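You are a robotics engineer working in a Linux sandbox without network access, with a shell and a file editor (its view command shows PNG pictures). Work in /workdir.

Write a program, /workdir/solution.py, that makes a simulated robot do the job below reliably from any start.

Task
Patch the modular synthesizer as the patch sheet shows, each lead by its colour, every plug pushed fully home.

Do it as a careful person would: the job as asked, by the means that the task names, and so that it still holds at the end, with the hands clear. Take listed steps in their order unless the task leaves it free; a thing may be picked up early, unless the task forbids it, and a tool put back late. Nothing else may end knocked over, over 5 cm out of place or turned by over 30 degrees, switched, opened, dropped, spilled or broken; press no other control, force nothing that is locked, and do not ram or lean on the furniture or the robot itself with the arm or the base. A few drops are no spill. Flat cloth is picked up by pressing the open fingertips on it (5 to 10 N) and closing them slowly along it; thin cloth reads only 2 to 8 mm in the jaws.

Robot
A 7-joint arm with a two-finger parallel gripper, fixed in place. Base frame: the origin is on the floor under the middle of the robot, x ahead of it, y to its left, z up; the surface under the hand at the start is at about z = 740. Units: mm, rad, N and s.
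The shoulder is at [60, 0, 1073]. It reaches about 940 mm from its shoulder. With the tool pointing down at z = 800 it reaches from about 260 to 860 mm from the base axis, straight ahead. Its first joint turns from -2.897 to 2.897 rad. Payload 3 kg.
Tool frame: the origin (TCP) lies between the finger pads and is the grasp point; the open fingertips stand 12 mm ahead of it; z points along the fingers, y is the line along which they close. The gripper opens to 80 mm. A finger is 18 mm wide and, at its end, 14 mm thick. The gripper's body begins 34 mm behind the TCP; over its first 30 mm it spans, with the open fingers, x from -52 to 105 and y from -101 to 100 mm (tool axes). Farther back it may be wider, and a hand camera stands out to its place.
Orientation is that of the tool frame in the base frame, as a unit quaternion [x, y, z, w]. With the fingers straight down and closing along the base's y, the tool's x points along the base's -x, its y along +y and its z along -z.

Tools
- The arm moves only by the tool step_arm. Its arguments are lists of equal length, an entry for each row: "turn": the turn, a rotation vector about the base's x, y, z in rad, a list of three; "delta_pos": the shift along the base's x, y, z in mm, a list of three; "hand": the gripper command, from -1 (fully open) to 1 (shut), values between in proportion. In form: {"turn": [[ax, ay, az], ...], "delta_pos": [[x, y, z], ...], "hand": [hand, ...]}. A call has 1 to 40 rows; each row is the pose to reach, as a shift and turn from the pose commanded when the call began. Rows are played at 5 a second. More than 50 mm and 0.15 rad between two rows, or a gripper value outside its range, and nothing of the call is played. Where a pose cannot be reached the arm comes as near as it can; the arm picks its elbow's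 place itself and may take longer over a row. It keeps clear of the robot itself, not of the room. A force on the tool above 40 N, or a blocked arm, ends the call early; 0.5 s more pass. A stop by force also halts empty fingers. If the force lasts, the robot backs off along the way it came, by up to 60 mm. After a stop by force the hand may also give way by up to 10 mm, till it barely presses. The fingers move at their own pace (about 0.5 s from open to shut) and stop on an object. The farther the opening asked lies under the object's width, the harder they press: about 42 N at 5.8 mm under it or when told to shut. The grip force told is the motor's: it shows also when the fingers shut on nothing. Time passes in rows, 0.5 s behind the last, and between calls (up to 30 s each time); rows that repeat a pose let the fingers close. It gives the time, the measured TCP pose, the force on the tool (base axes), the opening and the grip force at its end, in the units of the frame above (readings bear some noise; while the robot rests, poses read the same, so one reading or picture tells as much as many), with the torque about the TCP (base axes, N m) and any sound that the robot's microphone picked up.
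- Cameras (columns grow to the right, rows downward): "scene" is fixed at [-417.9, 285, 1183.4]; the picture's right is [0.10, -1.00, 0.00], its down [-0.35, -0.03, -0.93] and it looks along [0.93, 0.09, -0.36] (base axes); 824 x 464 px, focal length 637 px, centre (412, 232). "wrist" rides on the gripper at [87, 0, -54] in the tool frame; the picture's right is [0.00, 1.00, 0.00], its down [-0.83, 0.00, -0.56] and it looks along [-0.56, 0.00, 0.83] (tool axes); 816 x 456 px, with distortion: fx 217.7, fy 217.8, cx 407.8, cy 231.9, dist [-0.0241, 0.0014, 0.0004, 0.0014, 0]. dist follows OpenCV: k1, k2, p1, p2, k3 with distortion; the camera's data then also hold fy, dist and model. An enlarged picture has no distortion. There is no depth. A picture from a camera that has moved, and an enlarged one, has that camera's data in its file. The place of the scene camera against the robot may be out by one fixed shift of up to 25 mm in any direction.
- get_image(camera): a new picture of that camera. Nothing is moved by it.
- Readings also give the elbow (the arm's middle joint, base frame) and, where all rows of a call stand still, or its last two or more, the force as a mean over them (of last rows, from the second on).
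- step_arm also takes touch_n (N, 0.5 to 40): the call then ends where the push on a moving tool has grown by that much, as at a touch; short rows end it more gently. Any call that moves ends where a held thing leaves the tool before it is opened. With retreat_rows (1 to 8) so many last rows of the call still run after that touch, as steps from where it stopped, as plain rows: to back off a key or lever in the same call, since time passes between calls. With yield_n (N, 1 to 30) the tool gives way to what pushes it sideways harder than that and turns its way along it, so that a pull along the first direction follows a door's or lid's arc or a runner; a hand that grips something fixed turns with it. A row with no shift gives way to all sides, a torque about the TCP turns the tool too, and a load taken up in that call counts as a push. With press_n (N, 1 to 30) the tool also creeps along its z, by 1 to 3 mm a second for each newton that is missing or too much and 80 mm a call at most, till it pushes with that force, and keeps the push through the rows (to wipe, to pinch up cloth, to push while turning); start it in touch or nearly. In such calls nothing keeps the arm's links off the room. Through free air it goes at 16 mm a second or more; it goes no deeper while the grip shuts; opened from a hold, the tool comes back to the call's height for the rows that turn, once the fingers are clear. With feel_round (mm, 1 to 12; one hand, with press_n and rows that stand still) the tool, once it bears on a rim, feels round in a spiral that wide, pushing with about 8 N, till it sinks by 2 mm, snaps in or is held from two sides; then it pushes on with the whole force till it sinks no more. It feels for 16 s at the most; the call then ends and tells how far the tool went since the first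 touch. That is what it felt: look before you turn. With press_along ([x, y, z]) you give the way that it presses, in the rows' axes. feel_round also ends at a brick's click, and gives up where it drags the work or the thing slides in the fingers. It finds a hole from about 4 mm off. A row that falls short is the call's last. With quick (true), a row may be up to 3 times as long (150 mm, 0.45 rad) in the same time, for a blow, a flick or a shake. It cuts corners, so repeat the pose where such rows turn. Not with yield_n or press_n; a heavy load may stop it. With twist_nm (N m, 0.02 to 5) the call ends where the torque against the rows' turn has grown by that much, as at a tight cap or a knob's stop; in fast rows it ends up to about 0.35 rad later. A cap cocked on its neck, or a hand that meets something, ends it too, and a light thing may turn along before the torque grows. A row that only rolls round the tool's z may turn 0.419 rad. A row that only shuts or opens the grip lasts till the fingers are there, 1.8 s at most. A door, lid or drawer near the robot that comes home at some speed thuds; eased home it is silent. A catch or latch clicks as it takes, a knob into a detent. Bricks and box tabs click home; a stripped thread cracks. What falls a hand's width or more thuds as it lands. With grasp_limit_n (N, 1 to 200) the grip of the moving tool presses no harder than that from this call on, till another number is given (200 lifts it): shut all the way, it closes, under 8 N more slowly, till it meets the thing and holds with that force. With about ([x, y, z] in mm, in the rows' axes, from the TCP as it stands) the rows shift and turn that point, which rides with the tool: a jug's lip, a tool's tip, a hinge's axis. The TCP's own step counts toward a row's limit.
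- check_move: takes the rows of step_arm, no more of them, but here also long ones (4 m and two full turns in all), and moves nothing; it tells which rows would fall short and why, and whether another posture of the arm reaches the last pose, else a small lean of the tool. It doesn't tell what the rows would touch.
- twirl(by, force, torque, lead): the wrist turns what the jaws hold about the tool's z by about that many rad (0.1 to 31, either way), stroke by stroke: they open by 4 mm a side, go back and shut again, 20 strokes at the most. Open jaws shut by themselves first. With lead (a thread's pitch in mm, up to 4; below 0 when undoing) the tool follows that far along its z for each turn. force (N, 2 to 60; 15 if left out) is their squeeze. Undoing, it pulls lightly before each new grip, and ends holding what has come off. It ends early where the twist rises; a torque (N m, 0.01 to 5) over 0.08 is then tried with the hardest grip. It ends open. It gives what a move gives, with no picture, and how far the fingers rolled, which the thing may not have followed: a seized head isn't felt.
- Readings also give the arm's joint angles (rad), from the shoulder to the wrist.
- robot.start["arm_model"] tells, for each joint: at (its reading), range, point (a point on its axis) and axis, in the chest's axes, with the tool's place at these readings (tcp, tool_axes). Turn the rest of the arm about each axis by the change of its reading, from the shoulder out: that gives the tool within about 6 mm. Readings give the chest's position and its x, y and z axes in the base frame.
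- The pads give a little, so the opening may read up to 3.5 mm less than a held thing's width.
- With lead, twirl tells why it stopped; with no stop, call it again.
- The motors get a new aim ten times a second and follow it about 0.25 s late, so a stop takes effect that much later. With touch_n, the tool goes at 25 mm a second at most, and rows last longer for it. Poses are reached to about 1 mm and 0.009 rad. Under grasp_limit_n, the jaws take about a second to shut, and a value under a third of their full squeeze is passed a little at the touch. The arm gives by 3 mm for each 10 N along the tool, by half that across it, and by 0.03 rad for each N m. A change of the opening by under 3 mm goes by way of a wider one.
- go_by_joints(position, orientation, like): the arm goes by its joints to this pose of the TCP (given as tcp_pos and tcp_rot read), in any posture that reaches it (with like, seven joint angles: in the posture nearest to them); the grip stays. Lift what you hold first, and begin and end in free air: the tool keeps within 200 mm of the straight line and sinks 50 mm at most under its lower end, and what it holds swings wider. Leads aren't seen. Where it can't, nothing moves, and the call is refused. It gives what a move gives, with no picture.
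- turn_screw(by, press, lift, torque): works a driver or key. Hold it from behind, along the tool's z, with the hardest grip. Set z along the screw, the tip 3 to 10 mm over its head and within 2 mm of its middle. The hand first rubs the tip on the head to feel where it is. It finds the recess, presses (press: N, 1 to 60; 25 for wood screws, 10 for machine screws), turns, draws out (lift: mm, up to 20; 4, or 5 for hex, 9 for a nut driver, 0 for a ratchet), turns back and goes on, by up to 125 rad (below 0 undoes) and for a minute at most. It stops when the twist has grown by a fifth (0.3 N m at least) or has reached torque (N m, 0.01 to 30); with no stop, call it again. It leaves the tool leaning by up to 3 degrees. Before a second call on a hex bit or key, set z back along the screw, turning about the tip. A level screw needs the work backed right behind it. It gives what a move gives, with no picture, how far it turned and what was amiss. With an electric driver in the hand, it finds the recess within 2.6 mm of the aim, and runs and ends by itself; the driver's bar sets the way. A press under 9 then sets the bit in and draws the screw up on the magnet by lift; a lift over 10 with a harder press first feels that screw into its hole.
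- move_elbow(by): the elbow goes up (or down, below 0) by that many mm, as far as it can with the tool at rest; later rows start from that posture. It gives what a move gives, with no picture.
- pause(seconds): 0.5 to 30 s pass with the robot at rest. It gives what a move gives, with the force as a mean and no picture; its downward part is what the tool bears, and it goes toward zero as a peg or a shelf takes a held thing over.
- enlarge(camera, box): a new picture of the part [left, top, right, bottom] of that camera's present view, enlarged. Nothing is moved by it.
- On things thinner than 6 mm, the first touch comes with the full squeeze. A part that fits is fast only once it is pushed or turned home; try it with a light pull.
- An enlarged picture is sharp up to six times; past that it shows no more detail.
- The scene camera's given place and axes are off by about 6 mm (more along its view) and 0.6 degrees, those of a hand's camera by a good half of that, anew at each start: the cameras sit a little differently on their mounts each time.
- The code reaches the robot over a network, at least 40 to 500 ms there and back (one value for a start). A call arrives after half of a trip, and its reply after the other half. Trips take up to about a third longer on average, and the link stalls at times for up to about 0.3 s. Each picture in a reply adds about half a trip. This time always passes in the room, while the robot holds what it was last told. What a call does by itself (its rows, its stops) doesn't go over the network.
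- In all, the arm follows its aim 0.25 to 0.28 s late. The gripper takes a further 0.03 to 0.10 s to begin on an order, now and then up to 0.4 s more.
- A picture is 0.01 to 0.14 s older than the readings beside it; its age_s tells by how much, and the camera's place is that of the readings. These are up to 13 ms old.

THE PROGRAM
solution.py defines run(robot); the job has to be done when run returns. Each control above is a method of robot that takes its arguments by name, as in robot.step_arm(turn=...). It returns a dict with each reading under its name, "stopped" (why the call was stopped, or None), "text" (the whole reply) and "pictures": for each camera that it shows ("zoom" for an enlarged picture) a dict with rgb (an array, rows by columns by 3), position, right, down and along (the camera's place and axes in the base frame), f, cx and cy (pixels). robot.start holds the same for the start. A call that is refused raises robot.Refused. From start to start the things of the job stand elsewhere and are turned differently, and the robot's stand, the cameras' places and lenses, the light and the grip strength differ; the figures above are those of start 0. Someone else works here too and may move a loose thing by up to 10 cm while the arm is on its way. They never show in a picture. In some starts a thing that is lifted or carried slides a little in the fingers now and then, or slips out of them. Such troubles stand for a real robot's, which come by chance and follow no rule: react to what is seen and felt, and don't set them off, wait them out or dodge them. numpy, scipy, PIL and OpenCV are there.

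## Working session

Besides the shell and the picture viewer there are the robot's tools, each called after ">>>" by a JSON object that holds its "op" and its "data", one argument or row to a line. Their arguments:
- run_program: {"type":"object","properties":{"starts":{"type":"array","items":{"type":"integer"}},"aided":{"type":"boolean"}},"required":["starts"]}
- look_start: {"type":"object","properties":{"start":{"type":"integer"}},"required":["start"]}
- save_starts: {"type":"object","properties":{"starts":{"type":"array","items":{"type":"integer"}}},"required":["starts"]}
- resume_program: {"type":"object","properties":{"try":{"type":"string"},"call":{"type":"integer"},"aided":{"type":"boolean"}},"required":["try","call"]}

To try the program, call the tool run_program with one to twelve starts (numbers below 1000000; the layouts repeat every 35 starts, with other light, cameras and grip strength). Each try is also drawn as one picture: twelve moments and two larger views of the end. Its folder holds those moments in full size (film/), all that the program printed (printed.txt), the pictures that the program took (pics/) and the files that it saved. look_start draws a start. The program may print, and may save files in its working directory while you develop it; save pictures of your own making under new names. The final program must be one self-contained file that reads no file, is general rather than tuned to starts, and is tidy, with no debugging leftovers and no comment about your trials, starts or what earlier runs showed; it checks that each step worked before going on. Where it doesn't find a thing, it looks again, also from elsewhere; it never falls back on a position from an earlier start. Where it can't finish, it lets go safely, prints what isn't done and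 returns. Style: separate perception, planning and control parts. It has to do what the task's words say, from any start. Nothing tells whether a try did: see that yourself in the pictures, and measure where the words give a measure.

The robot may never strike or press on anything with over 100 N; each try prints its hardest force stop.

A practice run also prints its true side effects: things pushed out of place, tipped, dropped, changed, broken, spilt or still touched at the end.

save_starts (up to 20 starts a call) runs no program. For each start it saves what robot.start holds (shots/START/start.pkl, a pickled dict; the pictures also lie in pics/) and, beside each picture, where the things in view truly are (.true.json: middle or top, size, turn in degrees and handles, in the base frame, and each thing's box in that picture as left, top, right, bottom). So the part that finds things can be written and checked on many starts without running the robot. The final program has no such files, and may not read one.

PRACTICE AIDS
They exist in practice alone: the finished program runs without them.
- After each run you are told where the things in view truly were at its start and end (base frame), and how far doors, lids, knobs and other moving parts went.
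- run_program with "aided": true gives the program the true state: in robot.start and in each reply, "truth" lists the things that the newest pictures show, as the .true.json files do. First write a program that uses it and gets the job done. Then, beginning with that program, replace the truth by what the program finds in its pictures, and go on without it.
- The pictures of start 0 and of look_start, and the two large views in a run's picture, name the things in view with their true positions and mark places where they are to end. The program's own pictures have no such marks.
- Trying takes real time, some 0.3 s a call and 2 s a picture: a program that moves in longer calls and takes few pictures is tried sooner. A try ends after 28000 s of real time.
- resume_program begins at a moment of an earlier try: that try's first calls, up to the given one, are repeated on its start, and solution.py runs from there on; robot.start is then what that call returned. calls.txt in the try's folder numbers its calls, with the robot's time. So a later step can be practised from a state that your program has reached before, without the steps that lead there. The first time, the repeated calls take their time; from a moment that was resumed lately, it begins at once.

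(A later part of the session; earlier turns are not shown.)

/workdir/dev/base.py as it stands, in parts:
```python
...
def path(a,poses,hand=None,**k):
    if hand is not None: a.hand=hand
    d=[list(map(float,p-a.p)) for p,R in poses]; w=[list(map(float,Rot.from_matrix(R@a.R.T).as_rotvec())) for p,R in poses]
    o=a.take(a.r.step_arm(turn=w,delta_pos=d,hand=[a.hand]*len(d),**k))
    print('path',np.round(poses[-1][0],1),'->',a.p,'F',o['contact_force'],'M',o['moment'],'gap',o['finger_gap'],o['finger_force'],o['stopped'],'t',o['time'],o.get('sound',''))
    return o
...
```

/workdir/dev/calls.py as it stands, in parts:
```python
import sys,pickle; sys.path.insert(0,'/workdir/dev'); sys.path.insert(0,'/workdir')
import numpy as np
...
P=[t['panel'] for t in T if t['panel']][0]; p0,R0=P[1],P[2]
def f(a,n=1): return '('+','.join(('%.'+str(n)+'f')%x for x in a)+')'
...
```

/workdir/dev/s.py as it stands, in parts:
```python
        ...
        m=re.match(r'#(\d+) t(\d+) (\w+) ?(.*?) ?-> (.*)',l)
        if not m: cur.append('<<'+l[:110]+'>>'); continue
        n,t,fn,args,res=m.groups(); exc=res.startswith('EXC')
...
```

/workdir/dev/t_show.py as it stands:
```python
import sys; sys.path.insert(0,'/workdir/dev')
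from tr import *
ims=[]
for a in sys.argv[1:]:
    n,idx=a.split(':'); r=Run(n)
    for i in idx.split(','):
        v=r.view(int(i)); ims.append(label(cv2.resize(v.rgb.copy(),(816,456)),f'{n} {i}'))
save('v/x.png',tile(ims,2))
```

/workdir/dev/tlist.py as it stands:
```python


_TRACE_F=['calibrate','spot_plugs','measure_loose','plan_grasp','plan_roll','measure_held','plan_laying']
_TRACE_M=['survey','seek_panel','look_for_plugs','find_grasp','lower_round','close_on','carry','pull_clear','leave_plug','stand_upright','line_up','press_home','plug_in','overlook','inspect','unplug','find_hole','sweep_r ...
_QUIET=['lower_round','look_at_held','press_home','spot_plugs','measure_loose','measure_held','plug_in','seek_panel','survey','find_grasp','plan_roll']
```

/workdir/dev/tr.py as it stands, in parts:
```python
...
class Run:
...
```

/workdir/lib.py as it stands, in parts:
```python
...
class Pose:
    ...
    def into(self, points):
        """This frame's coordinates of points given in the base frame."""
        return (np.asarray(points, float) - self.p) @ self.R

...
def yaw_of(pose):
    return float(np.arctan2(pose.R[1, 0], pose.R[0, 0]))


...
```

>>> {"op": "run_program", "data": {
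  "starts": [30,11,14,23],
  "aided": true
}}

```text
start 30: the program ran to its end; ended at 1005 s after 440 calls; force stops 0; side effects: none; picture: runs/025_start30/film.png
truly, at the start (base frame, mm): blue patch lead middle [400.0, 594.0, 742.0]; blue patch plug middle [316.0, 528.0, 745.0], turned -40.0 degrees; blue patch plug middle [350.0, 498.0, 745.0], turned -40.0 degrees; red patch lead middle [410.0, 408.0, 742.0]; red patch plug middle [298.0, 388.0, 745.0], turned -68.0 degrees; red patch plug middle [315.0, 345.0, 745.0], turned -68.0 degrees; green patch lead middle [369.0, 158.0, 742.0]; green patch plug middle [246.0, 308.0, 745.0], turned -143.0 degrees; green patch plug middle [493.0, 9.0, 745.0], turned -144.0 degrees; orange patch plug middle [611.0, 1.0, 745.0], turned -30.0 degrees; orange patch plug middle [650.0, -23.0, 745.0], turned -30.0 degrees; purple patch lead middle [752.0, -51.0, 742.0]; purple patch plug middle [649.0, -97.0, 745.0], turned -54.0 degrees; purple patch plug middle [676.0, -134.0, 745.0], turned -54.0 degrees; address label middle [214.0, 564.0, 815.0], turned -45.0 degrees; label feeder middle [232.0, 583.0, 777.0], turned -45.0 degrees
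truly, at the end (base frame, mm): blue patch lead middle [458.0, 328.0, 820.0]; blue patch plug middle [454.0, 282.0, 803.0], turned 21.0 degrees; blue patch plug middle [404.0, 325.0, 803.0], turned -127.0 degrees; red patch lead middle [459.0, 264.0, 855.0]; red patch plug middle [417.0, 240.0, 803.0], turned 50.0 degrees; red patch plug middle [504.0, 239.0, 803.0], turned 148.0 degrees; green patch lead middle [465.0, 260.0, 846.0]; green patch plug middle [411.0, 282.0, 803.0], turned -13.0 degrees; green patch plug middle [553.0, 195.0, 803.0], turned 96.0 degrees; orange patch lead middle [550.0, 211.0, 867.0]; orange patch plug middle [467.0, 197.0, 803.0], turned 147.0 degrees; orange patch plug middle [603.0, 152.0, 803.0], turned -141.0 degrees; purple patch lead middle [589.0, 182.0, 857.0]; purple patch plug middle [610.0, 108.0, 803.0], turned -50.0 degrees; purple patch plug middle [517.0, 153.0, 803.0], turned -104.0 degrees; modular synthesizer middle [508.0, 218.0, 768.0], turned -41.0 degrees
                                                                                                                                                                                                                                                                                                                                                                                                                                                                                                                                                                                                                                                                                                                                                                                                                                                                                                                                                                                                                                                                                                                                                                                                                                                                                                                                                                                                                           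                                                                                                                                                                                                                                                                                                                                                                                                                                                                                                                                                                                                                                                                                                                                                                                                                                                                                                                                                                                                                                                                                                                                                     
RESULT 10 t 1004.7

start 11: the program ran to its end; ended at 1066 s after 434 calls; force stops 0; side effects: none; picture: runs/025_start11/film.png
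truly, at the start (base frame, mm): blue patch lead middle [188.0, 631.0, 742.0]; blue patch plug middle [99.0, 556.0, 745.0], turned -26.0 degrees; blue patch plug middle [140.0, 535.0, 745.0], turned -26.0 degrees; red patch lead middle [343.0, 526.0, 742.0]; red patch plug middle [230.0, 517.0, 745.0], turned -74.0 degrees; red patch plug middle [242.0, 473.0, 745.0], turned -74.0 degrees; green patch lead middle [304.0, 271.0, 742.0]; green patch plug middle [164.0, 405.0, 745.0], turned -137.0 degrees; green patch plug middle [444.0, 136.0, 745.0], turned -137.0 degrees; orange patch lead middle [666.0, 256.0, 742.0]; orange patch plug middle [647.0, 185.0, 745.0], turned -21.0 degrees; purple patch lead middle [780.0, 126.0, 742.0]; purple patch plug middle [670.0, 100.0, 745.0], turned -65.0 degrees; purple patch plug middle [689.0, 58.0, 745.0], turned -65.0 degrees; address label middle [107.0, 670.0, 815.0], turned -45.0 degrees; label feeder middle [126.0, 689.0, 777.0], turned -45.0 degrees
truly, at the end (base frame, mm): blue patch lead middle [369.0, 508.0, 835.0]; blue patch plug middle [379.0, 422.0, 804.0], turned 14.0 degrees; blue patch plug middle [331.0, 466.0, 803.0], turned 49.0 degrees; red patch lead middle [418.0, 409.0, 839.0]; red patch plug middle [341.0, 380.0, 803.0], turned 49.0 degrees; red patch plug middle [428.0, 377.0, 803.0], turned 127.0 degrees; green patch lead middle [366.0, 362.0, 830.0]; green patch plug middle [337.0, 422.0, 803.0], turned -93.0 degrees; green patch plug middle [476.0, 332.0, 803.0], turned 131.0 degrees; orange patch lead middle [434.0, 257.0, 837.0]; orange patch plug middle [389.0, 335.0, 803.0], turned 69.0 degrees; orange patch plug middle [524.0, 287.0, 803.0], turned 143.0 degrees; purple patch lead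 middle [519.0, 315.0, 845.0]; purple patch plug middle [530.0, 243.0, 803.0], turned -79.0 degrees; purple patch plug middle [438.0, 291.0, 803.0], turned -88.0 degrees; modular synthesizer middle [432.0, 356.0, 768.0], turned -43.0 degrees
                                                                                                                                                                                                                                                                                                                                                                                                                                                                                                                                                                                                                                                                                                                                                                                                                                                                                                                                                                                                                                                                                                                                                                                                                                                                                                                                                                                                                                                                                                                                                                                                                                                                                                                                                                                                                                                                                                                                                                                                                                                                                                                                                                                                                                              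                                                                                                                                                                                                                                                                                                                                  
RESULT 10 t 1066.1

start 14: the program ran to its end; ended at 1495 s after 549 calls; force stops 0; side effects: none; picture: runs/025_start14/film.png
truly, at the start (base frame, mm): blue patch lead middle [266.0, 557.0, 742.0]; blue patch plug middle [179.0, 485.0, 745.0], turned -39.0 degrees; blue patch plug middle [215.0, 456.0, 745.0], turned -38.0 degrees; red patch lead middle [402.0, 522.0, 742.0]; red patch plug middle [293.0, 511.0, 745.0], turned -69.0 degrees; red patch plug middle [295.0, 482.0, 745.0], turned -80.0 degrees; green patch lead middle [453.0, 226.0, 742.0]; green patch plug middle [314.0, 361.0, 745.0], turned -137.0 degrees; green patch plug middle [592.0, 91.0, 745.0], turned -137.0 degrees; orange patch lead middle [775.0, 287.0, 742.0]; orange patch plug middle [697.0, 230.0, 745.0], turned -50.0 degrees; orange patch plug middle [727.0, 195.0, 745.0], turned -50.0 degrees; purple patch lead middle [823.0, 125.0, 742.0]; purple patch plug middle [710.0, 118.0, 745.0], turned -75.0 degrees; purple patch plug middle [722.0, 74.0, 745.0], turned -75.0 degrees; modular synthesizer middle [517.0, 362.0, 768.0], turned -42.0 degrees
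truly, at the end (base frame, mm): blue patch lead middle [404.0, 478.0, 807.0]; blue patch plug middle [407.0, 465.0, 803.0], turned 133.0 degrees; blue patch plug middle [457.0, 423.0, 803.0], turned 151.0 degrees; red patch lead middle [478.0, 388.0, 821.0]; red patch plug middle [421.0, 380.0, 803.0], turned 147.0 degrees; red patch plug middle [508.0, 380.0, 803.0], turned 25.0 degrees; green patch lead middle [497.0, 361.0, 864.0]; green patch plug middle [558.0, 338.0, 803.0], turned -51.0 degrees; green patch plug middle [415.0, 422.0, 804.0], turned 13.0 degrees; orange patch lead middle [519.0, 280.0, 828.0]; orange patch plug middle [471.0, 337.0, 803.0], turned -142.0 degrees; orange patch plug middle [609.0, 296.0, 803.0], turned 129.0 degrees; purple patch lead middle [587.0, 329.0, 839.0]; purple patch plug middle [522.0, 295.0, 803.0], turned -157.0 degrees; purple patch plug middle [617.0, 252.0, 803.0], turned -51.0 degrees; modular synthesizer middle [513.0, 360.0, 768.0], turned -40.0 degrees
                                                                                                                                                                                                                                                                                                                                                                                                                                                                                                                                                                                                                                                                                                                                                                                                                                                                                                                                                                                                                                                                                                                                                                                                                                                                                                                                                                                                                           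                                                                                                                                                                                                                                                                                                                                                                                                                                                                                                                                                                                                                                                                                                                                                                                                                                                                                                                                                                                                                                                                                                                                                     
RESULT 10 t 1494.4

start 23: the program crashed; ended at 2409 s after 960 calls; force stops 0; side effects: orange patch a is still touched; orange patch lead is still touched; picture: runs/025_start23/film.png
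truly, at the start (base frame, mm): blue patch lead middle [226.0, 473.0, 742.0]; blue patch plug middle [113.0, 469.0, 745.0], turned -76.0 degrees; blue patch plug middle [123.0, 424.0, 745.0], turned -76.0 degrees; red patch lead middle [309.0, 405.0, 742.0]; red patch plug middle [208.0, 352.0, 745.0], turned -51.0 degrees; red patch plug middle [237.0, 317.0, 745.0], turned -51.0 degrees; green patch lead middle [326.0, 124.0, 742.0]; green patch plug middle [193.0, 264.0, 745.0], turned -139.0 degrees; green patch plug middle [460.0, -17.0, 745.0], turned -140.0 degrees; orange patch lead middle [626.0, 102.0, 742.0]; orange patch plug middle [552.0, 16.0, 745.0], turned -29.0 degrees; orange patch plug middle [592.0, -6.0, 745.0], turned -29.0 degrees; purple patch lead middle [638.0, 12.0, 742.0]; purple patch plug middle [560.0, -73.0, 745.0], turned -26.0 degrees; purple patch plug middle [602.0, -94.0, 745.0], turned -26.0 degrees; modular synthesizer middle [456.0, 234.0, 768.0], turned -49.0 degrees
truly, at the end (base frame, mm): blue patch lead middle [360.0, 367.0, 815.0]; blue patch plug middle [409.0, 290.0, 803.0], turned -22.0 degrees; blue patch plug middle [375.0, 346.0, 803.0], turned 19.0 degrees; red patch lead middle [441.0, 292.0, 830.0]; red patch plug middle [443.0, 233.0, 803.0], turned -67.0 degrees; red patch plug middle [361.0, 261.0, 803.0], turned 29.0 degrees; green patch lead middle [392.0, 272.0, 849.0]; green patch plug middle [477.0, 177.0, 803.0], turned -55.0 degrees; green patch plug middle [369.0, 303.0, 803.0], turned -88.0 degrees; orange patch lead middle [560.0, 203.0, 828.0]; orange patch plug middle [541.0, 151.0, 832.0], turned 175.0 degrees; orange patch plug middle [552.0, 193.0, 746.0], turned 56.0 degrees; purple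 patch lead middle [632.0, 11.0, 742.0]; purple patch plug middle [565.0, -82.0, 746.0], turned -23.0 degrees; purple patch plug middle [602.0, -94.0, 746.0], turned -23.0 degrees; modular synthesizer middle [442.0, 212.0, 768.0], turned -59.0 degrees
                                                                                                                                                                                                                                                                                                                                                                                                                                                                                                                                                                                                                                                                                                      
RESULT 6 t 2409.0
Traceback (most recent call last):
  File "solution.py", line 2023, in run
    try: _run(robot)
         ~~~~^^^^^^^
  File "solution.py", line 1937, in run
    undone = patcher.work()
  File "solution.py", line 1916, in work
    self.patch_lead(colour)
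    ~~~~~~~~~~~~~~~^^^^^^^^
  File "solution.py", line 1895, in patch_lead
    self.connect()
    ~~~~~~~~~~~~^^
  File "solution.py", line 1861, in connect
    self.install(jack)
    ~~~~~~~~~~~~^^^^^^
  File "solution.py", line 1870, in install
    self.plug_in(jack, insertions)
    ~~~~~~~~~~~~^^^^^^^^^^^^^^^^^^
  File "solution.py", line 2007, in g
    res=f(*a,**k); return res
  File "solution.py", line 1715, in plug_in
    mouth = self.line_up(jack)
  File "solution.py", line 2007, in g
    res=f(*a,**k); return res
  File "solution.py", line 1694, in line_up
    view = self.look_at_jacks(JACKS[jack], 4)
  File "solution.py", line 1402, in look_at_jacks
    return self.camera.close_up(self.room.panel.out(near[:, None] + lattice((-14, 14), (-14, 14), (0,))))
           ~~~~~~~~~~~~~~~~~~~~^^^^^^^^^^^^^^^^^^^^^^^^^^^^^^^^^^^^^^^^^^^^^^^^^^^^^^^^^^^^^^^^^^^^^^^^^^
  File "solution.py", line 1285, in close_up
    return View(self.arm.robot.enlarge(camera="wrist", box=box)["pictures"]["zoom"], self.mount)
                ~~~~~~~~~~~~~~~~~~~~~~^^^^^^^^^^^^^^^^^^^^^^^^^
  File "solution.py", line 1954, in f
    if s.log[-1][2].get('time',0)>s.log[0][2]['time']+2400: raise TimeoutError('dev limit')
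                                                            ^^^^^^^^^^^^^^^^^^^^^^^^^^^^^^^
TimeoutError: dev limit
```

```bash
cd /workdir; python3 dev/s.py 025_start30 025_start11 025_start14 025_start23
```

```text
== 025_start30
L0.86,0.85 c2.0 c3.1 c2.0 grip#31 roll up(0,0.1,0.86) IN#45t88
L0.88 c1.0 grip#65 roll up(3,0.2,0.76) IN#79t163
L0.88,0.88 c1.9 c0.8 grip#93 roll carry#102 carry#104 carry#106 pull_clear#106 up(5,-0.1,0.90) IN#113t258
L0.87 c2.6 grip#133 roll up(6,0.2,0.91) IN#149t342
L0.90 c0.2 grip#163 roll up(1,0.1,0.88) IN#177t408
L0.90 None place[-302.,-60.] unplug#206 lay_out#209 up(1,0.0,0.79) IN#218t504
L0.90 c0.0 grip#232 overlook#237 roll up(9,-0.0,0.90) IN#253t598
L0.84,0.81 c0.2 grip#268 roll up(12,0.0,0.83) IN#283t667
L0.78 c1.1 c1.5 grip#303 roll up(8,0.1,0.78) IN#317t746
L0.83,0.80 c0.0 grip#331 roll up(13,0.0,0.74) IN#346t812
L0.76 c2.0 c2.4 grip#366 roll up(11,0.2,0.88) IN#380t888
inspect{0: 2.75} unplug#403 roll up(0,0.1,0.94) IN#425t978
leave_plug#431 inspect{} <<The patch is done.>> <<real time 1151 s, calls 441>> <<RESULT 10 t 1004.7>>
odd: 197:move_e 235:move_e 238:move_e 260:move_e 276:move_e 339:move_e
== 025_start11
L0.87,0.85 c3.5 c0.0 grip#31 roll up(0,0.0,0.84) IN#46t92
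L0.84 c1.9 c1.8 grip#66 roll up(3,0.0,0.84) IN#82t177
L0.85,0.85 c0.8 c2.0 c0.8 grip#96 carry#98 carry#100 pull_clear#101 roll up(5,-0.1,0.96) IN#117t286
L0.88 c0.2 grip#137 roll up(6,-0.1,0.92) IN#151t369
L0.86 c0.4 grip#165 roll up(1,-0.1,0.93) IN#179t439
L0.90 None place[-296.1,-106.9] unplug#204 lay_out#207 up(1,0.0,0.86) IN#216t534
L0.87 c0.1 grip#230 roll up(9,0.1,0.90) IN#244t610
L0.86,0.85 c0.8 c2.3 c0.7 c0.8 grip#261 roll up(12,-0.1,0.80) IN#275t688
L0.60 None place[296.1,-106.9] unplug#300 lay_out#303 up(12,0.0,0.72) IN#310t779
L0.88 c0.0 grip#324 roll up(8,0.0,0.71) IN#338t854
L0.89,0.87 c0.8 c0.0 grip#352 roll up(13,-0.1,0.82) IN#367t926
up(13,-0.1,0.89) sweep_round#377 IN#379t945
up(13,-0.1,0.86) sweep_round#389 IN#391t968
L0.76 c0.2 grip#411 roll up(11,0.0,0.95) IN#427t1050
inspect{} <<The patch is done.>> <<real time 1149 s, calls 435>> <<RESULT 10 t 1066.1>>
odd: 32:move_e 251:move_e 353:move_e
== 025_start14
L0.86,0.85 c0.0 grip#31 roll up(0,0.1,0.93) IN#46t98
L0.86 c8.6 place[-321.1,-106.9] unplug#71 lay_out#74 up(0,-0.0,0.83) IN#81t193
L0.90 c0.0 grip#95 roll up(3,-0.0,0.88) IN#109t269
L0.88,0.85 c1.6 c1.4 grip#123 carry#125 carry#127 carry#129 pull_clear#129 carry#131 roll! carry#133 carry#135 carry#137 pull_clear#137 carry#139 roll! carry#141 carry#143 pull_clear#144 overlook#148 roll up(5,0.1,0.91) IN#161t442
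L- L- L0.49 None place[-302.,-60.] unplug#194 lay_out#197 up(5,-0.0,0.85) IN#204t555
L0.88 c2.7 c2.8 grip#219! <<The red lead: the jaws did not get hold of the plug.>> overlook#222 L0.87 c4.6 c4.5 grip#232 roll roll up(6,-0.3,0.46) IN#255t699
up(6,0.1,0.60) IN#266t721
up(6,0.1,0.61) IN#274t740
<<The red lead: the plug gave way in the jaws.>> place[-302.,-60.] put_down#279 overlook#282 L0.98 c0.2 grip#292 roll up(6,0.0,0.94) IN#306t842
L0.90 c1.6 L0.91 c0.0 grip#326 roll up(1,-0.0,0.88) IN#340t946
L0.90 c2.0 grip#360 roll carry#369 carry#371 carry#373 pull_clear#373 up(9,0.1,0.93) IN#380t1058
L0.85,0.84 c2.4 c0.7 c0.8 grip#394 roll up(12,0.0,0.89) IN#409t1131
L- place[302.,0.] unplug#434 lay_out#437 up(12,0.0,0.85) IN#446t1225
L0.82 c0.0 grip#460 roll up(8,-0.1,0.95) IN#474t1306
L0.89,0.82 c0.0 grip#488 roll up(13,0.0,0.96) IN#502t1383
L0.91 c1.0 grip#522 roll up(11,-0.1,0.95) IN#536t1468
inspect{} <<The patch is done.>> <<real time 1564 s, calls 550>> <<RESULT 10 t 1494.4>>
odd: 32:move_e 318:go_by_ 402:move_e
== 025_start23
L0.89,0.81 c1.1 None c1.2 grip#31 roll up(0,0.1,0.94) IN#46t91
L0.85 c0.0 grip#66 roll up(3,0.0,0.89) IN#80t167
L0.94,0.88 c0.5 c0.0 grip#94 roll up(5,0.0,0.95) IN#108t240
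L0.88 c0.0 grip#128 roll up(6,-0.0,0.88) IN#142t318
L0.88 c2.0 L0.74 c0.8 grip#161 roll up(1,-0.1,0.95) IN#175t405
L0.89 c0.7 grip#195 roll up(9,0.1,0.94) IN#209t487
L0.95,0.86 c1.6 c0.8 grip#223 carry#225 carry#227 carry#229 pull_clear#229 carry#231 roll! carry#233 carry#235 carry#237 pull_clear#237 carry#239 roll! carry#241 carry#243 carry#245 pull_clear#245 carry#247 roll! carry#249 carry#251 carry#253 pull_clear#253 carry#255 roll! <<The orange lead: the lead is caught.>> place[302.,-0.] carry#257 carry#259 carry#261 pull_clear#261 carry#263 put_down#266 overlook#269 L0.93,0.80 c2.2 c1.9 <<The orange lead: something is under the hand.>> overlook#283 L0.91,0.87 c2.0 c3.0 c2.0 grip#293 carry#295 carry#297 carry#299 pull_clear#299 carry#301 roll! carry#303 carry#305 carry#307 pull_clear#307 carry#309 roll! carry#311 carry#313 carry#315 pull_clear#315 carry#317 roll! carry#319 carry#321 carry#323 pull_clear#323 carry#325 roll! <<The orange lead: the lead is caught.>> place[302.,-0.] carry#327 carry#329 carry#331 pull_clear#331 carry#333 put_down#336 overlook#339 L0.86 c0.8 c0.7 grip#349 carry#351 carry#353 carry#355 pull_clear#355 carry#357 roll! carry#359 carry#361 carry#363 pull_clear#363 carry#365 roll! carry#367 carry#369 carry#371 pull_clear#371 carry#373 roll! carry#375 carry#377 carry#379 pull_clear#379 carry#381 roll! <<The orange lead: the lead is caught.>> place[302.,-0.] carry#383 carry#385 carry#387 pull_clear#387 carry#389 put_down#392 overlook#395 L0.93 c0.0 grip#405 carry#407 carry#409 pull_clear#410 overlook#414 roll <<The orange lead: no plug of this lead shows between the jaws.>> place[302.,-0.] put_down#432 overlook#435 L0.89,0.82 c2.0 c7.0 c2.0 grip#445 overlook#449 roll overlook#461 up(12,-0.3,0.95) miss#474 overlook#478 up(12,-0.3,0.94) sweep_round#484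 miss#494 overlook#498 up(12,-0.3,0.94) sweep_round#504 miss#514 overlook#521 up(12,-0.3,0.92) miss#534 overlook#538 up(12,-0.3,0.93) sweep_round#544 miss#554 overlook#558 up(12,-0.2,0.92) sweep_round#564 miss#574 overlook#581 up(12,-0.2,0.94) miss#594 overlook#598 up(12,-0.2,0.95) sweep_round#604 miss#614 overlook#618 up(12,-0.2,0.94) sweep_round#624 miss#634 overlook#641 up(12,-0.1,0.95) miss#654 overlook#658 up(12,-0.1,0.98) sweep_round#664 miss#674 overlook#678 up(12,-0.0,0.98) sweep_round#684 miss#694 <<The orange lead: the plug does not go into its jack.>> place[302.,-30.] put_down#699 overlook#702 L0.88 c1.6 L- L- L0.45 c2.4 c1.6 grip#730 overlook#734 roll overlook#746 up(12,-0.1,0.96) IN#759t1871
odd: 32:move_e 155:move_e
```

```bash
cd /workdir; sed -i 's/        if not m: cur.append/        if l.startswith(("  ","Traceback")): continue\n        if not m: cur.append/' dev/s.py; python3 dev/calls.py 025_start23 223-231 405-414 | cut -c1-130 | grep -v enlarge; python3 dev/t_show.py 025_start23:215,217,268,413; python3 - <<'EOF'
import sys; sys.path.insert(0,'/workdir/dev')
from tr import *
r=Run('025_start23'); P=r.panel; last=None
for i,(n,k,o,_) in enumerate(r.L):
    for t in o.get('truth',[]):
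        if 'synth' in t['name']:
            s=(f(P.into(t['centre'])[:2],0),t['yaw'])
            if last is None or np.linalg.norm(np.subtract(t['centre'],last))>2.5: print(i,s); last=t['centre']
last=None
for t in r.T:
    if t['panel'] and (last is None or np.linalg.norm(t['panel'].p-last)>1.5): last=t['panel'].p; print('est',t['n1']-1,f(P.into(last),0),np.degrees(yaw_of(t['panel'])).round(1))
EOF
```

```text
223 t517 r3 d(0,0,25) h1.00 lim=200.0 -> (221.5,-57.6,-15.8) y-39 z(0,0) F(-2,6,-2) g10.0/24  |o(11.2,-0.4,7.3)t90 z769
224 t519 r26 d(-8,15,129) h1.00 touch=3.5 -> (221.8,-59.0,-9.8) y-39 z(0,0) F(-0,2,-1) g10.0/24 stopped in row 1:  |o(11.0,-0.2,6.
225 t520 r1 d(0,0,-4) h1.00  -> (222.2,-59.9,-14.3) y-39 z(0,0) F(-0,0,-1) g10.0/24  |o(11.2,0.5,6.8)t92 z771
226 t521 r30 d(-8,15,129) h1.00 touch=3.5 -> (222.3,-58.5,-4.1) y-39 z(0,0) F(-1,4,-2) g10.0/24 stopped in row 1:  |o(11.0,-0.5,7.
227 t522 r1 d(0,0,-10) h1.00  -> (222.8,-60.2,-13.5) y-39 z(0,0) F(0,3,-0) g10.0/24  |o(10.5,-0.5,6.6)t92 z772
228 t526 r15 d(138,100,165) h1.00 touch=7.0 -> (222.2,-60.1,55.0) y-39 z(0,0) F(1,2,-2) g10.0/24 stopped in row 3:  |o(10.0,0.2,5.
229 t527 r2 d(0,0,-42) h1.00  -> (222.7,-59.7,13.4) y-39 z(0,0) F(-0,-1,0) g10.0/24  |o(9.9,-0.1,5.5)t115 z800
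230 t530 r25 d(-8,15,100) h1.00 touch=3.5 -> (221.9,-59.6,54.5) y-39 z(0,0) F(-0,2,-3) g10.0/25 stopped in row 2:  |o(10.6,0.4,5.6
231 t531 r2 d(0,0,-41) h1.00  -> (222.5,-60.5,14.8) y-39 z(0,0) F(0,-1,1) g10.0/24  |o(10.6,0.1,4.9)t115 z802

405 t995 r3 d(0,0,25) h1.00 lim=200.0 -> (375.7,38.1,-13.8) y-48 z(2,2) F(-0,0,-0) g10.0/25  |o(11.4,-0.4,8.3)t90 z770
406 t1001 r25 d(-159,-38,127) h1.00 touch=3.5 -> (376.0,37.6,111.9) y-47 z(2,2) F(-3,-1,-3) g10.0/25 stopped in row 5:  |o(11.9,0.
407 t1002 r2 d(0,0,-60) h1.00  -> (376.4,39.2,53.0) y-48 z(2,2) F(1,-1,-0) g10.0/25  |o(11.6,-0.2,8.1)t90 z837
408 t1006 r27 d(-159,-38,62) h1.00 touch=3.5 -> (374.6,38.1,116.6) y-48 z(2,2) F(-0,0,0) g10.0/25 stopped in row 3:  |o(12.2,-0.2,
409 t1007 r2 d(0,0,-65) h1.00  -> (376.3,39.0,51.5) y-48 z(2,2) F(-1,0,0) g10.0/25  |o(11.5,-0.4,7.6)t90 z836
410 t1022 r14 d(-13,2,98) h1.00 touch=7.0 -> (362.4,40.7,148.5) y-48 z(2,2) F(-0,1,-0) g10.0/25  |o(12.2,-0.2,8.6)t90 z932
411 t1031 r21 d(-146,-40,-36) h1.00 touch=3.5 -> (217.1,0.4,112.7) y180 z(-0,-0) F(-0,1,-1) g10.0/26  |o(11.6,-0.1,8.8)t90 z896
413 t1039 r16 d(-124,-70,86) h1.00 touch=3.5 -> (92.0,-69.6,198.6) y-90 z(0,0) F(-0,0,0) g10.0/25  |o(11.9,0.0,7.7)t90 z983

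0 ('(-1,-1)', -49.0)
224 ('(1,-3)', -50.0)
228 ('(5,-22)', -57.0)
252 ('(6,-25)', -58.0)
est 21 (0,0,0) -49.4
est 435 (1,0,0) -49.4Traceback (most recent call last):
  File "/workdir/dev/t_show.py", line 7, in <module>
    v=r.view(int(i)); ims.append(label(cv2.resize(v.rgb.copy(),(816,456)),f'{n} {i}'))
  File "/workdir/dev/tr.py", line 25, in view
    P=s.L[i][2]['pictures']; p=dict(P[cam or ('zoom' if 'zoom' in P else 'wrist')]); p['rgb']=cv2.imdecode(p['rgb'],1); v=View(p,s.mount); v.idx=i; return v
                                    ~^^^^^^^^^^^^^^^^^^^^^^^^^^^^^^^^^^^^^^^^^^^^^
KeyError: 'wrist'
```

```bash
cd /workdir; cat src/c_panel.py; python3 dev/t_show.py 025_start23:215,217,269,414
```

```text
# ======================================================================================
# Perception: the synthesizer
# ======================================================================================


def flat_pose(x, y, z, yaw):
    return Pose(np.array([x, y, z], float), turn(UP * yaw))


def panel_template(step):
    """The panel's pattern of light and dark modules in their dark case."""
    local = plane_grid(flat_pose(0, 0, 0, 0), CASE_HALF[0], PANEL_HALF_DEPTH + 5, step)
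    module = np.floor(local[..., 0] / MODULE_PITCH + MODULES / 2).astype(int)
    inside = (module >= 0) & (module < MODULES) & (np.abs(local[..., 1]) < PANEL_HALF_DEPTH)
    shade = np.where(inside, np.take(MODULE_SHADES, module, mode="clip"), 0.22)
    return cv2.GaussianBlur(shade.astype(np.float32), (0, 0), 3.0 / step)


def match_panel(view, around, reach, yaws, step):
    """The best match of the panel's pattern near a point of its plane: (score, pose)."""
    template, shades = panel_template(step), grey(view.rgb)
    best = (-1.0, None)
    for yaw in yaws:
        grid = plane_grid(flat_pose(*around, yaw), reach + CASE_HALF[0], reach + CASE_HALF[1], step)
        plan = cv2.GaussianBlur(view.sample(shades, grid, float(shades.mean())), (0, 0), 3.0 / step)
        scores = cv2.matchTemplate(plan, template, cv2.TM_CCOEFF_NORMED)
        _, score, _, (col, row) = cv2.minMaxLoc(scores)
        if score > best[0]:
            middle = grid[row + template.shape[0] // 2, col + template.shape[1] // 2]
            best = (score, flat_pose(*middle, yaw))
    return best


def yaw_of(pose):
    return float(np.arctan2(pose.R[1, 0], pose.R[0, 0]))


def find_panel(view, around, reach):
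    """The panel's rough pose in one view: (score, pose). Its front faces the robot's side."""
    facing = np.arctan2(around[1], around[0]) - np.pi / 2
    _, rough = match_panel(view, around, reach, facing + np.radians(np.arange(-90, 91, 6)), 6.0)
    return max((match_panel(view, rough.p + UP * lift, 45.0, yaw_of(rough) + np.radians(np.arange(-5, 5.1, 1.0)), 2.0)
                for lift in (-8.0, 0.0, 8.0)), key=lambda match: match[0])


def jack_pixels(view, panel, reach):
    """The jacks that a view shows within `reach` of where they are expected: (indices, pixels)."""
    step, span = 0.25, 9.5
    radius = np.linalg.norm(plane_grid(flat_pose(0, 0, 0, 0), span, span, step), axis=-1)
    ring = np.exp(-0.5 * ((radius - 7.2) / 0.45) ** 2)
    hole = 1 / (1 + np.exp((radius - 2.1) / 0.3))
    shades = grey(view.rgb)
    found, pixels = [], []
    for index, jack in enumerate(JACKS):
        at = panel.out(jack)
        grid = plane_grid(Pose(at, panel.R), span + reach, span + reach, step)
        if not view.shows(view.project(at), 12 * view.scale(at)):
            continue
        dark_module = MODULE_SHADES[index // ROWS] < 0.5
        template = (1.5 * ring - 0.6 * hole if dark_module else -0.5 * ring - hole).astype(np.float32)
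        scores = cv2.matchTemplate(view.sample(shades, grid), template, cv2.TM_CCOEFF_NORMED)
        _, score, _, (col, row) = cv2.minMaxLoc(scores)
        if score < 0.55 or not (0 < col < scores.shape[1] - 1 and 0 < row < scores.shape[0] - 1):
            continue
        peak = np.array([col + peak_offset(scores[row, col - 1:col + 2]), row + peak_offset(scores[row - 1:row + 2, col])])
        offset = (peak - (scores.shape[0] - 1) / 2) * step
        found.append(index)
        pixels.append(view.project(panel.out(jack + [*offset, 0.0])))
    return np.array(found, int), np.array(pixels).reshape(-1, 2)


def peak_offset(three):
    left, middle, right = three
    return 0.5 * (left - right) / np.minimum(left - 2 * middle + right, -1e-9)



def jack_misses(view, panel, indices, pixels):
    """How far, in mm, the seen jacks lie from those of a panel at this pose."""
    points = panel.out(JACKS[indices])
    return ((view.project(points) - pixels) / view.scale(points)[:, None]).ravel()


def calibrate(views, panel):
    """Fits the panel's pose and the hand camera's mount to the jacks in several views.

    Gives both, and the median miss in mm.
    """
    def misses(x):
        for view in views:
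            view.set_mount(x[4:])
        return np.concatenate([jack_misses(view, flat_pose(*x[:4]), *seen) for view, seen in zip(views, sightings)]
                              + [0.02 * x[4:7], 10.0 * x[7:]])

    x = np.r_[panel.p, yaw_of(panel), np.zeros(6)]
    sightings = [jack_pixels(view, panel, 13.0) for view in views]
    for _ in range(2):
        if sum(len(indices) >= 3 for indices, _ in sightings) < 3:
            return panel, np.zeros(6), np.inf
        x = least_squares(misses, x, loss="cauchy", f_scale=0.4, x_scale=[1, 1, 1, 0.005] + [1] * 3 + [0.005] * 3).x
        miss = float(np.median(np.abs(misses(x))))
        sightings = [jack_pixels(view, flat_pose(*x[:4]), 4.0) for view in views]
    return flat_pose(*x[:4]), x[4:], miss


def track_panel(view, panel, reach=5.0):
    """The panel slid on the table to where this view shows its jacks, or None if it shows too few."""
    indices, pixels = jack_pixels(view, panel, reach)
    if not len(indices):
        return None
    seen = panel.into(view.on_plane(pixels, panel.p))[:, :2]
    own = JACKS[indices, :2]
    offsets = seen - own
    agree = np.linalg.norm(offsets[:, None] - offsets[None], axis=-1) < 0.8 + 0.015 * np.linalg.norm(own[:, None] - own[None], axis=-1)
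    group = agree[np.argmax(agree.sum(1))]
    if group.sum() < len(indices) / 2 or (group.sum() == 1 and np.linalg.norm(offsets[group]) > 2.5):
        return None
    centre = own[group].mean(0)
    arms, shifts = own[group] - centre, offsets[group] - offsets[group].mean(0)
    angle = np.sum(arms[:, 0] * shifts[:, 1] - arms[:, 1] * shifts[:, 0]) / (np.sum(arms ** 2) + 60.0 ** 2)
    return Pose.placing([*centre, 0.0], panel.out([*seen[group].mean(0), 0.0]), panel.R @ turn(UP * angle))


def white_gains(view, panel):
    """Gains that make the light modules grey."""
    x, y = np.meshgrid(np.linspace(-28, 28, 15), np.linspace(-55, 25, 15))
    points = np.concatenate([np.stack([x + (m - 2) * MODULE_PITCH, y, 0 * x], -1).reshape(-1, 3) for m in (0, 2)])
    pixels = view.project(panel.out(points))
    colour = np.median(pick(view.rgb, pixels[view.shows(pixels)]), axis=0)
    return colour.mean() / colour
```

```bash
cd /workdir && ls && wc -l src/*.py && cat dev/b.sh dev/build.sh
```

```text
dev
lib.py
pics
runs
shots
solution.py
src
start0
v
  164 src/a_geom.py
   92 src/b_view.py
  131 src/c_panel.py
   47 src/c_sheet.py
  291 src/d_plug.py
   71 src/e_room.py
  153 src/k_room.py
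  203 src/l_grasp.py
  109 src/p_arm.py
   28 src/p_eye.py
  225 src/q_scout.py
  427 src/r_job.py
 1941 total
#!/bin/bash
cd /workdir; dev/build.sh dev/rec.py dev/tlist.py dev/trace.py "$@"; python3 -c "import solution"
#!/bin/bash
# usage: build.sh [extra files...]
cd /workdir; cat src/*.py > lib.py; cat lib.py "$@" > solution.py
```

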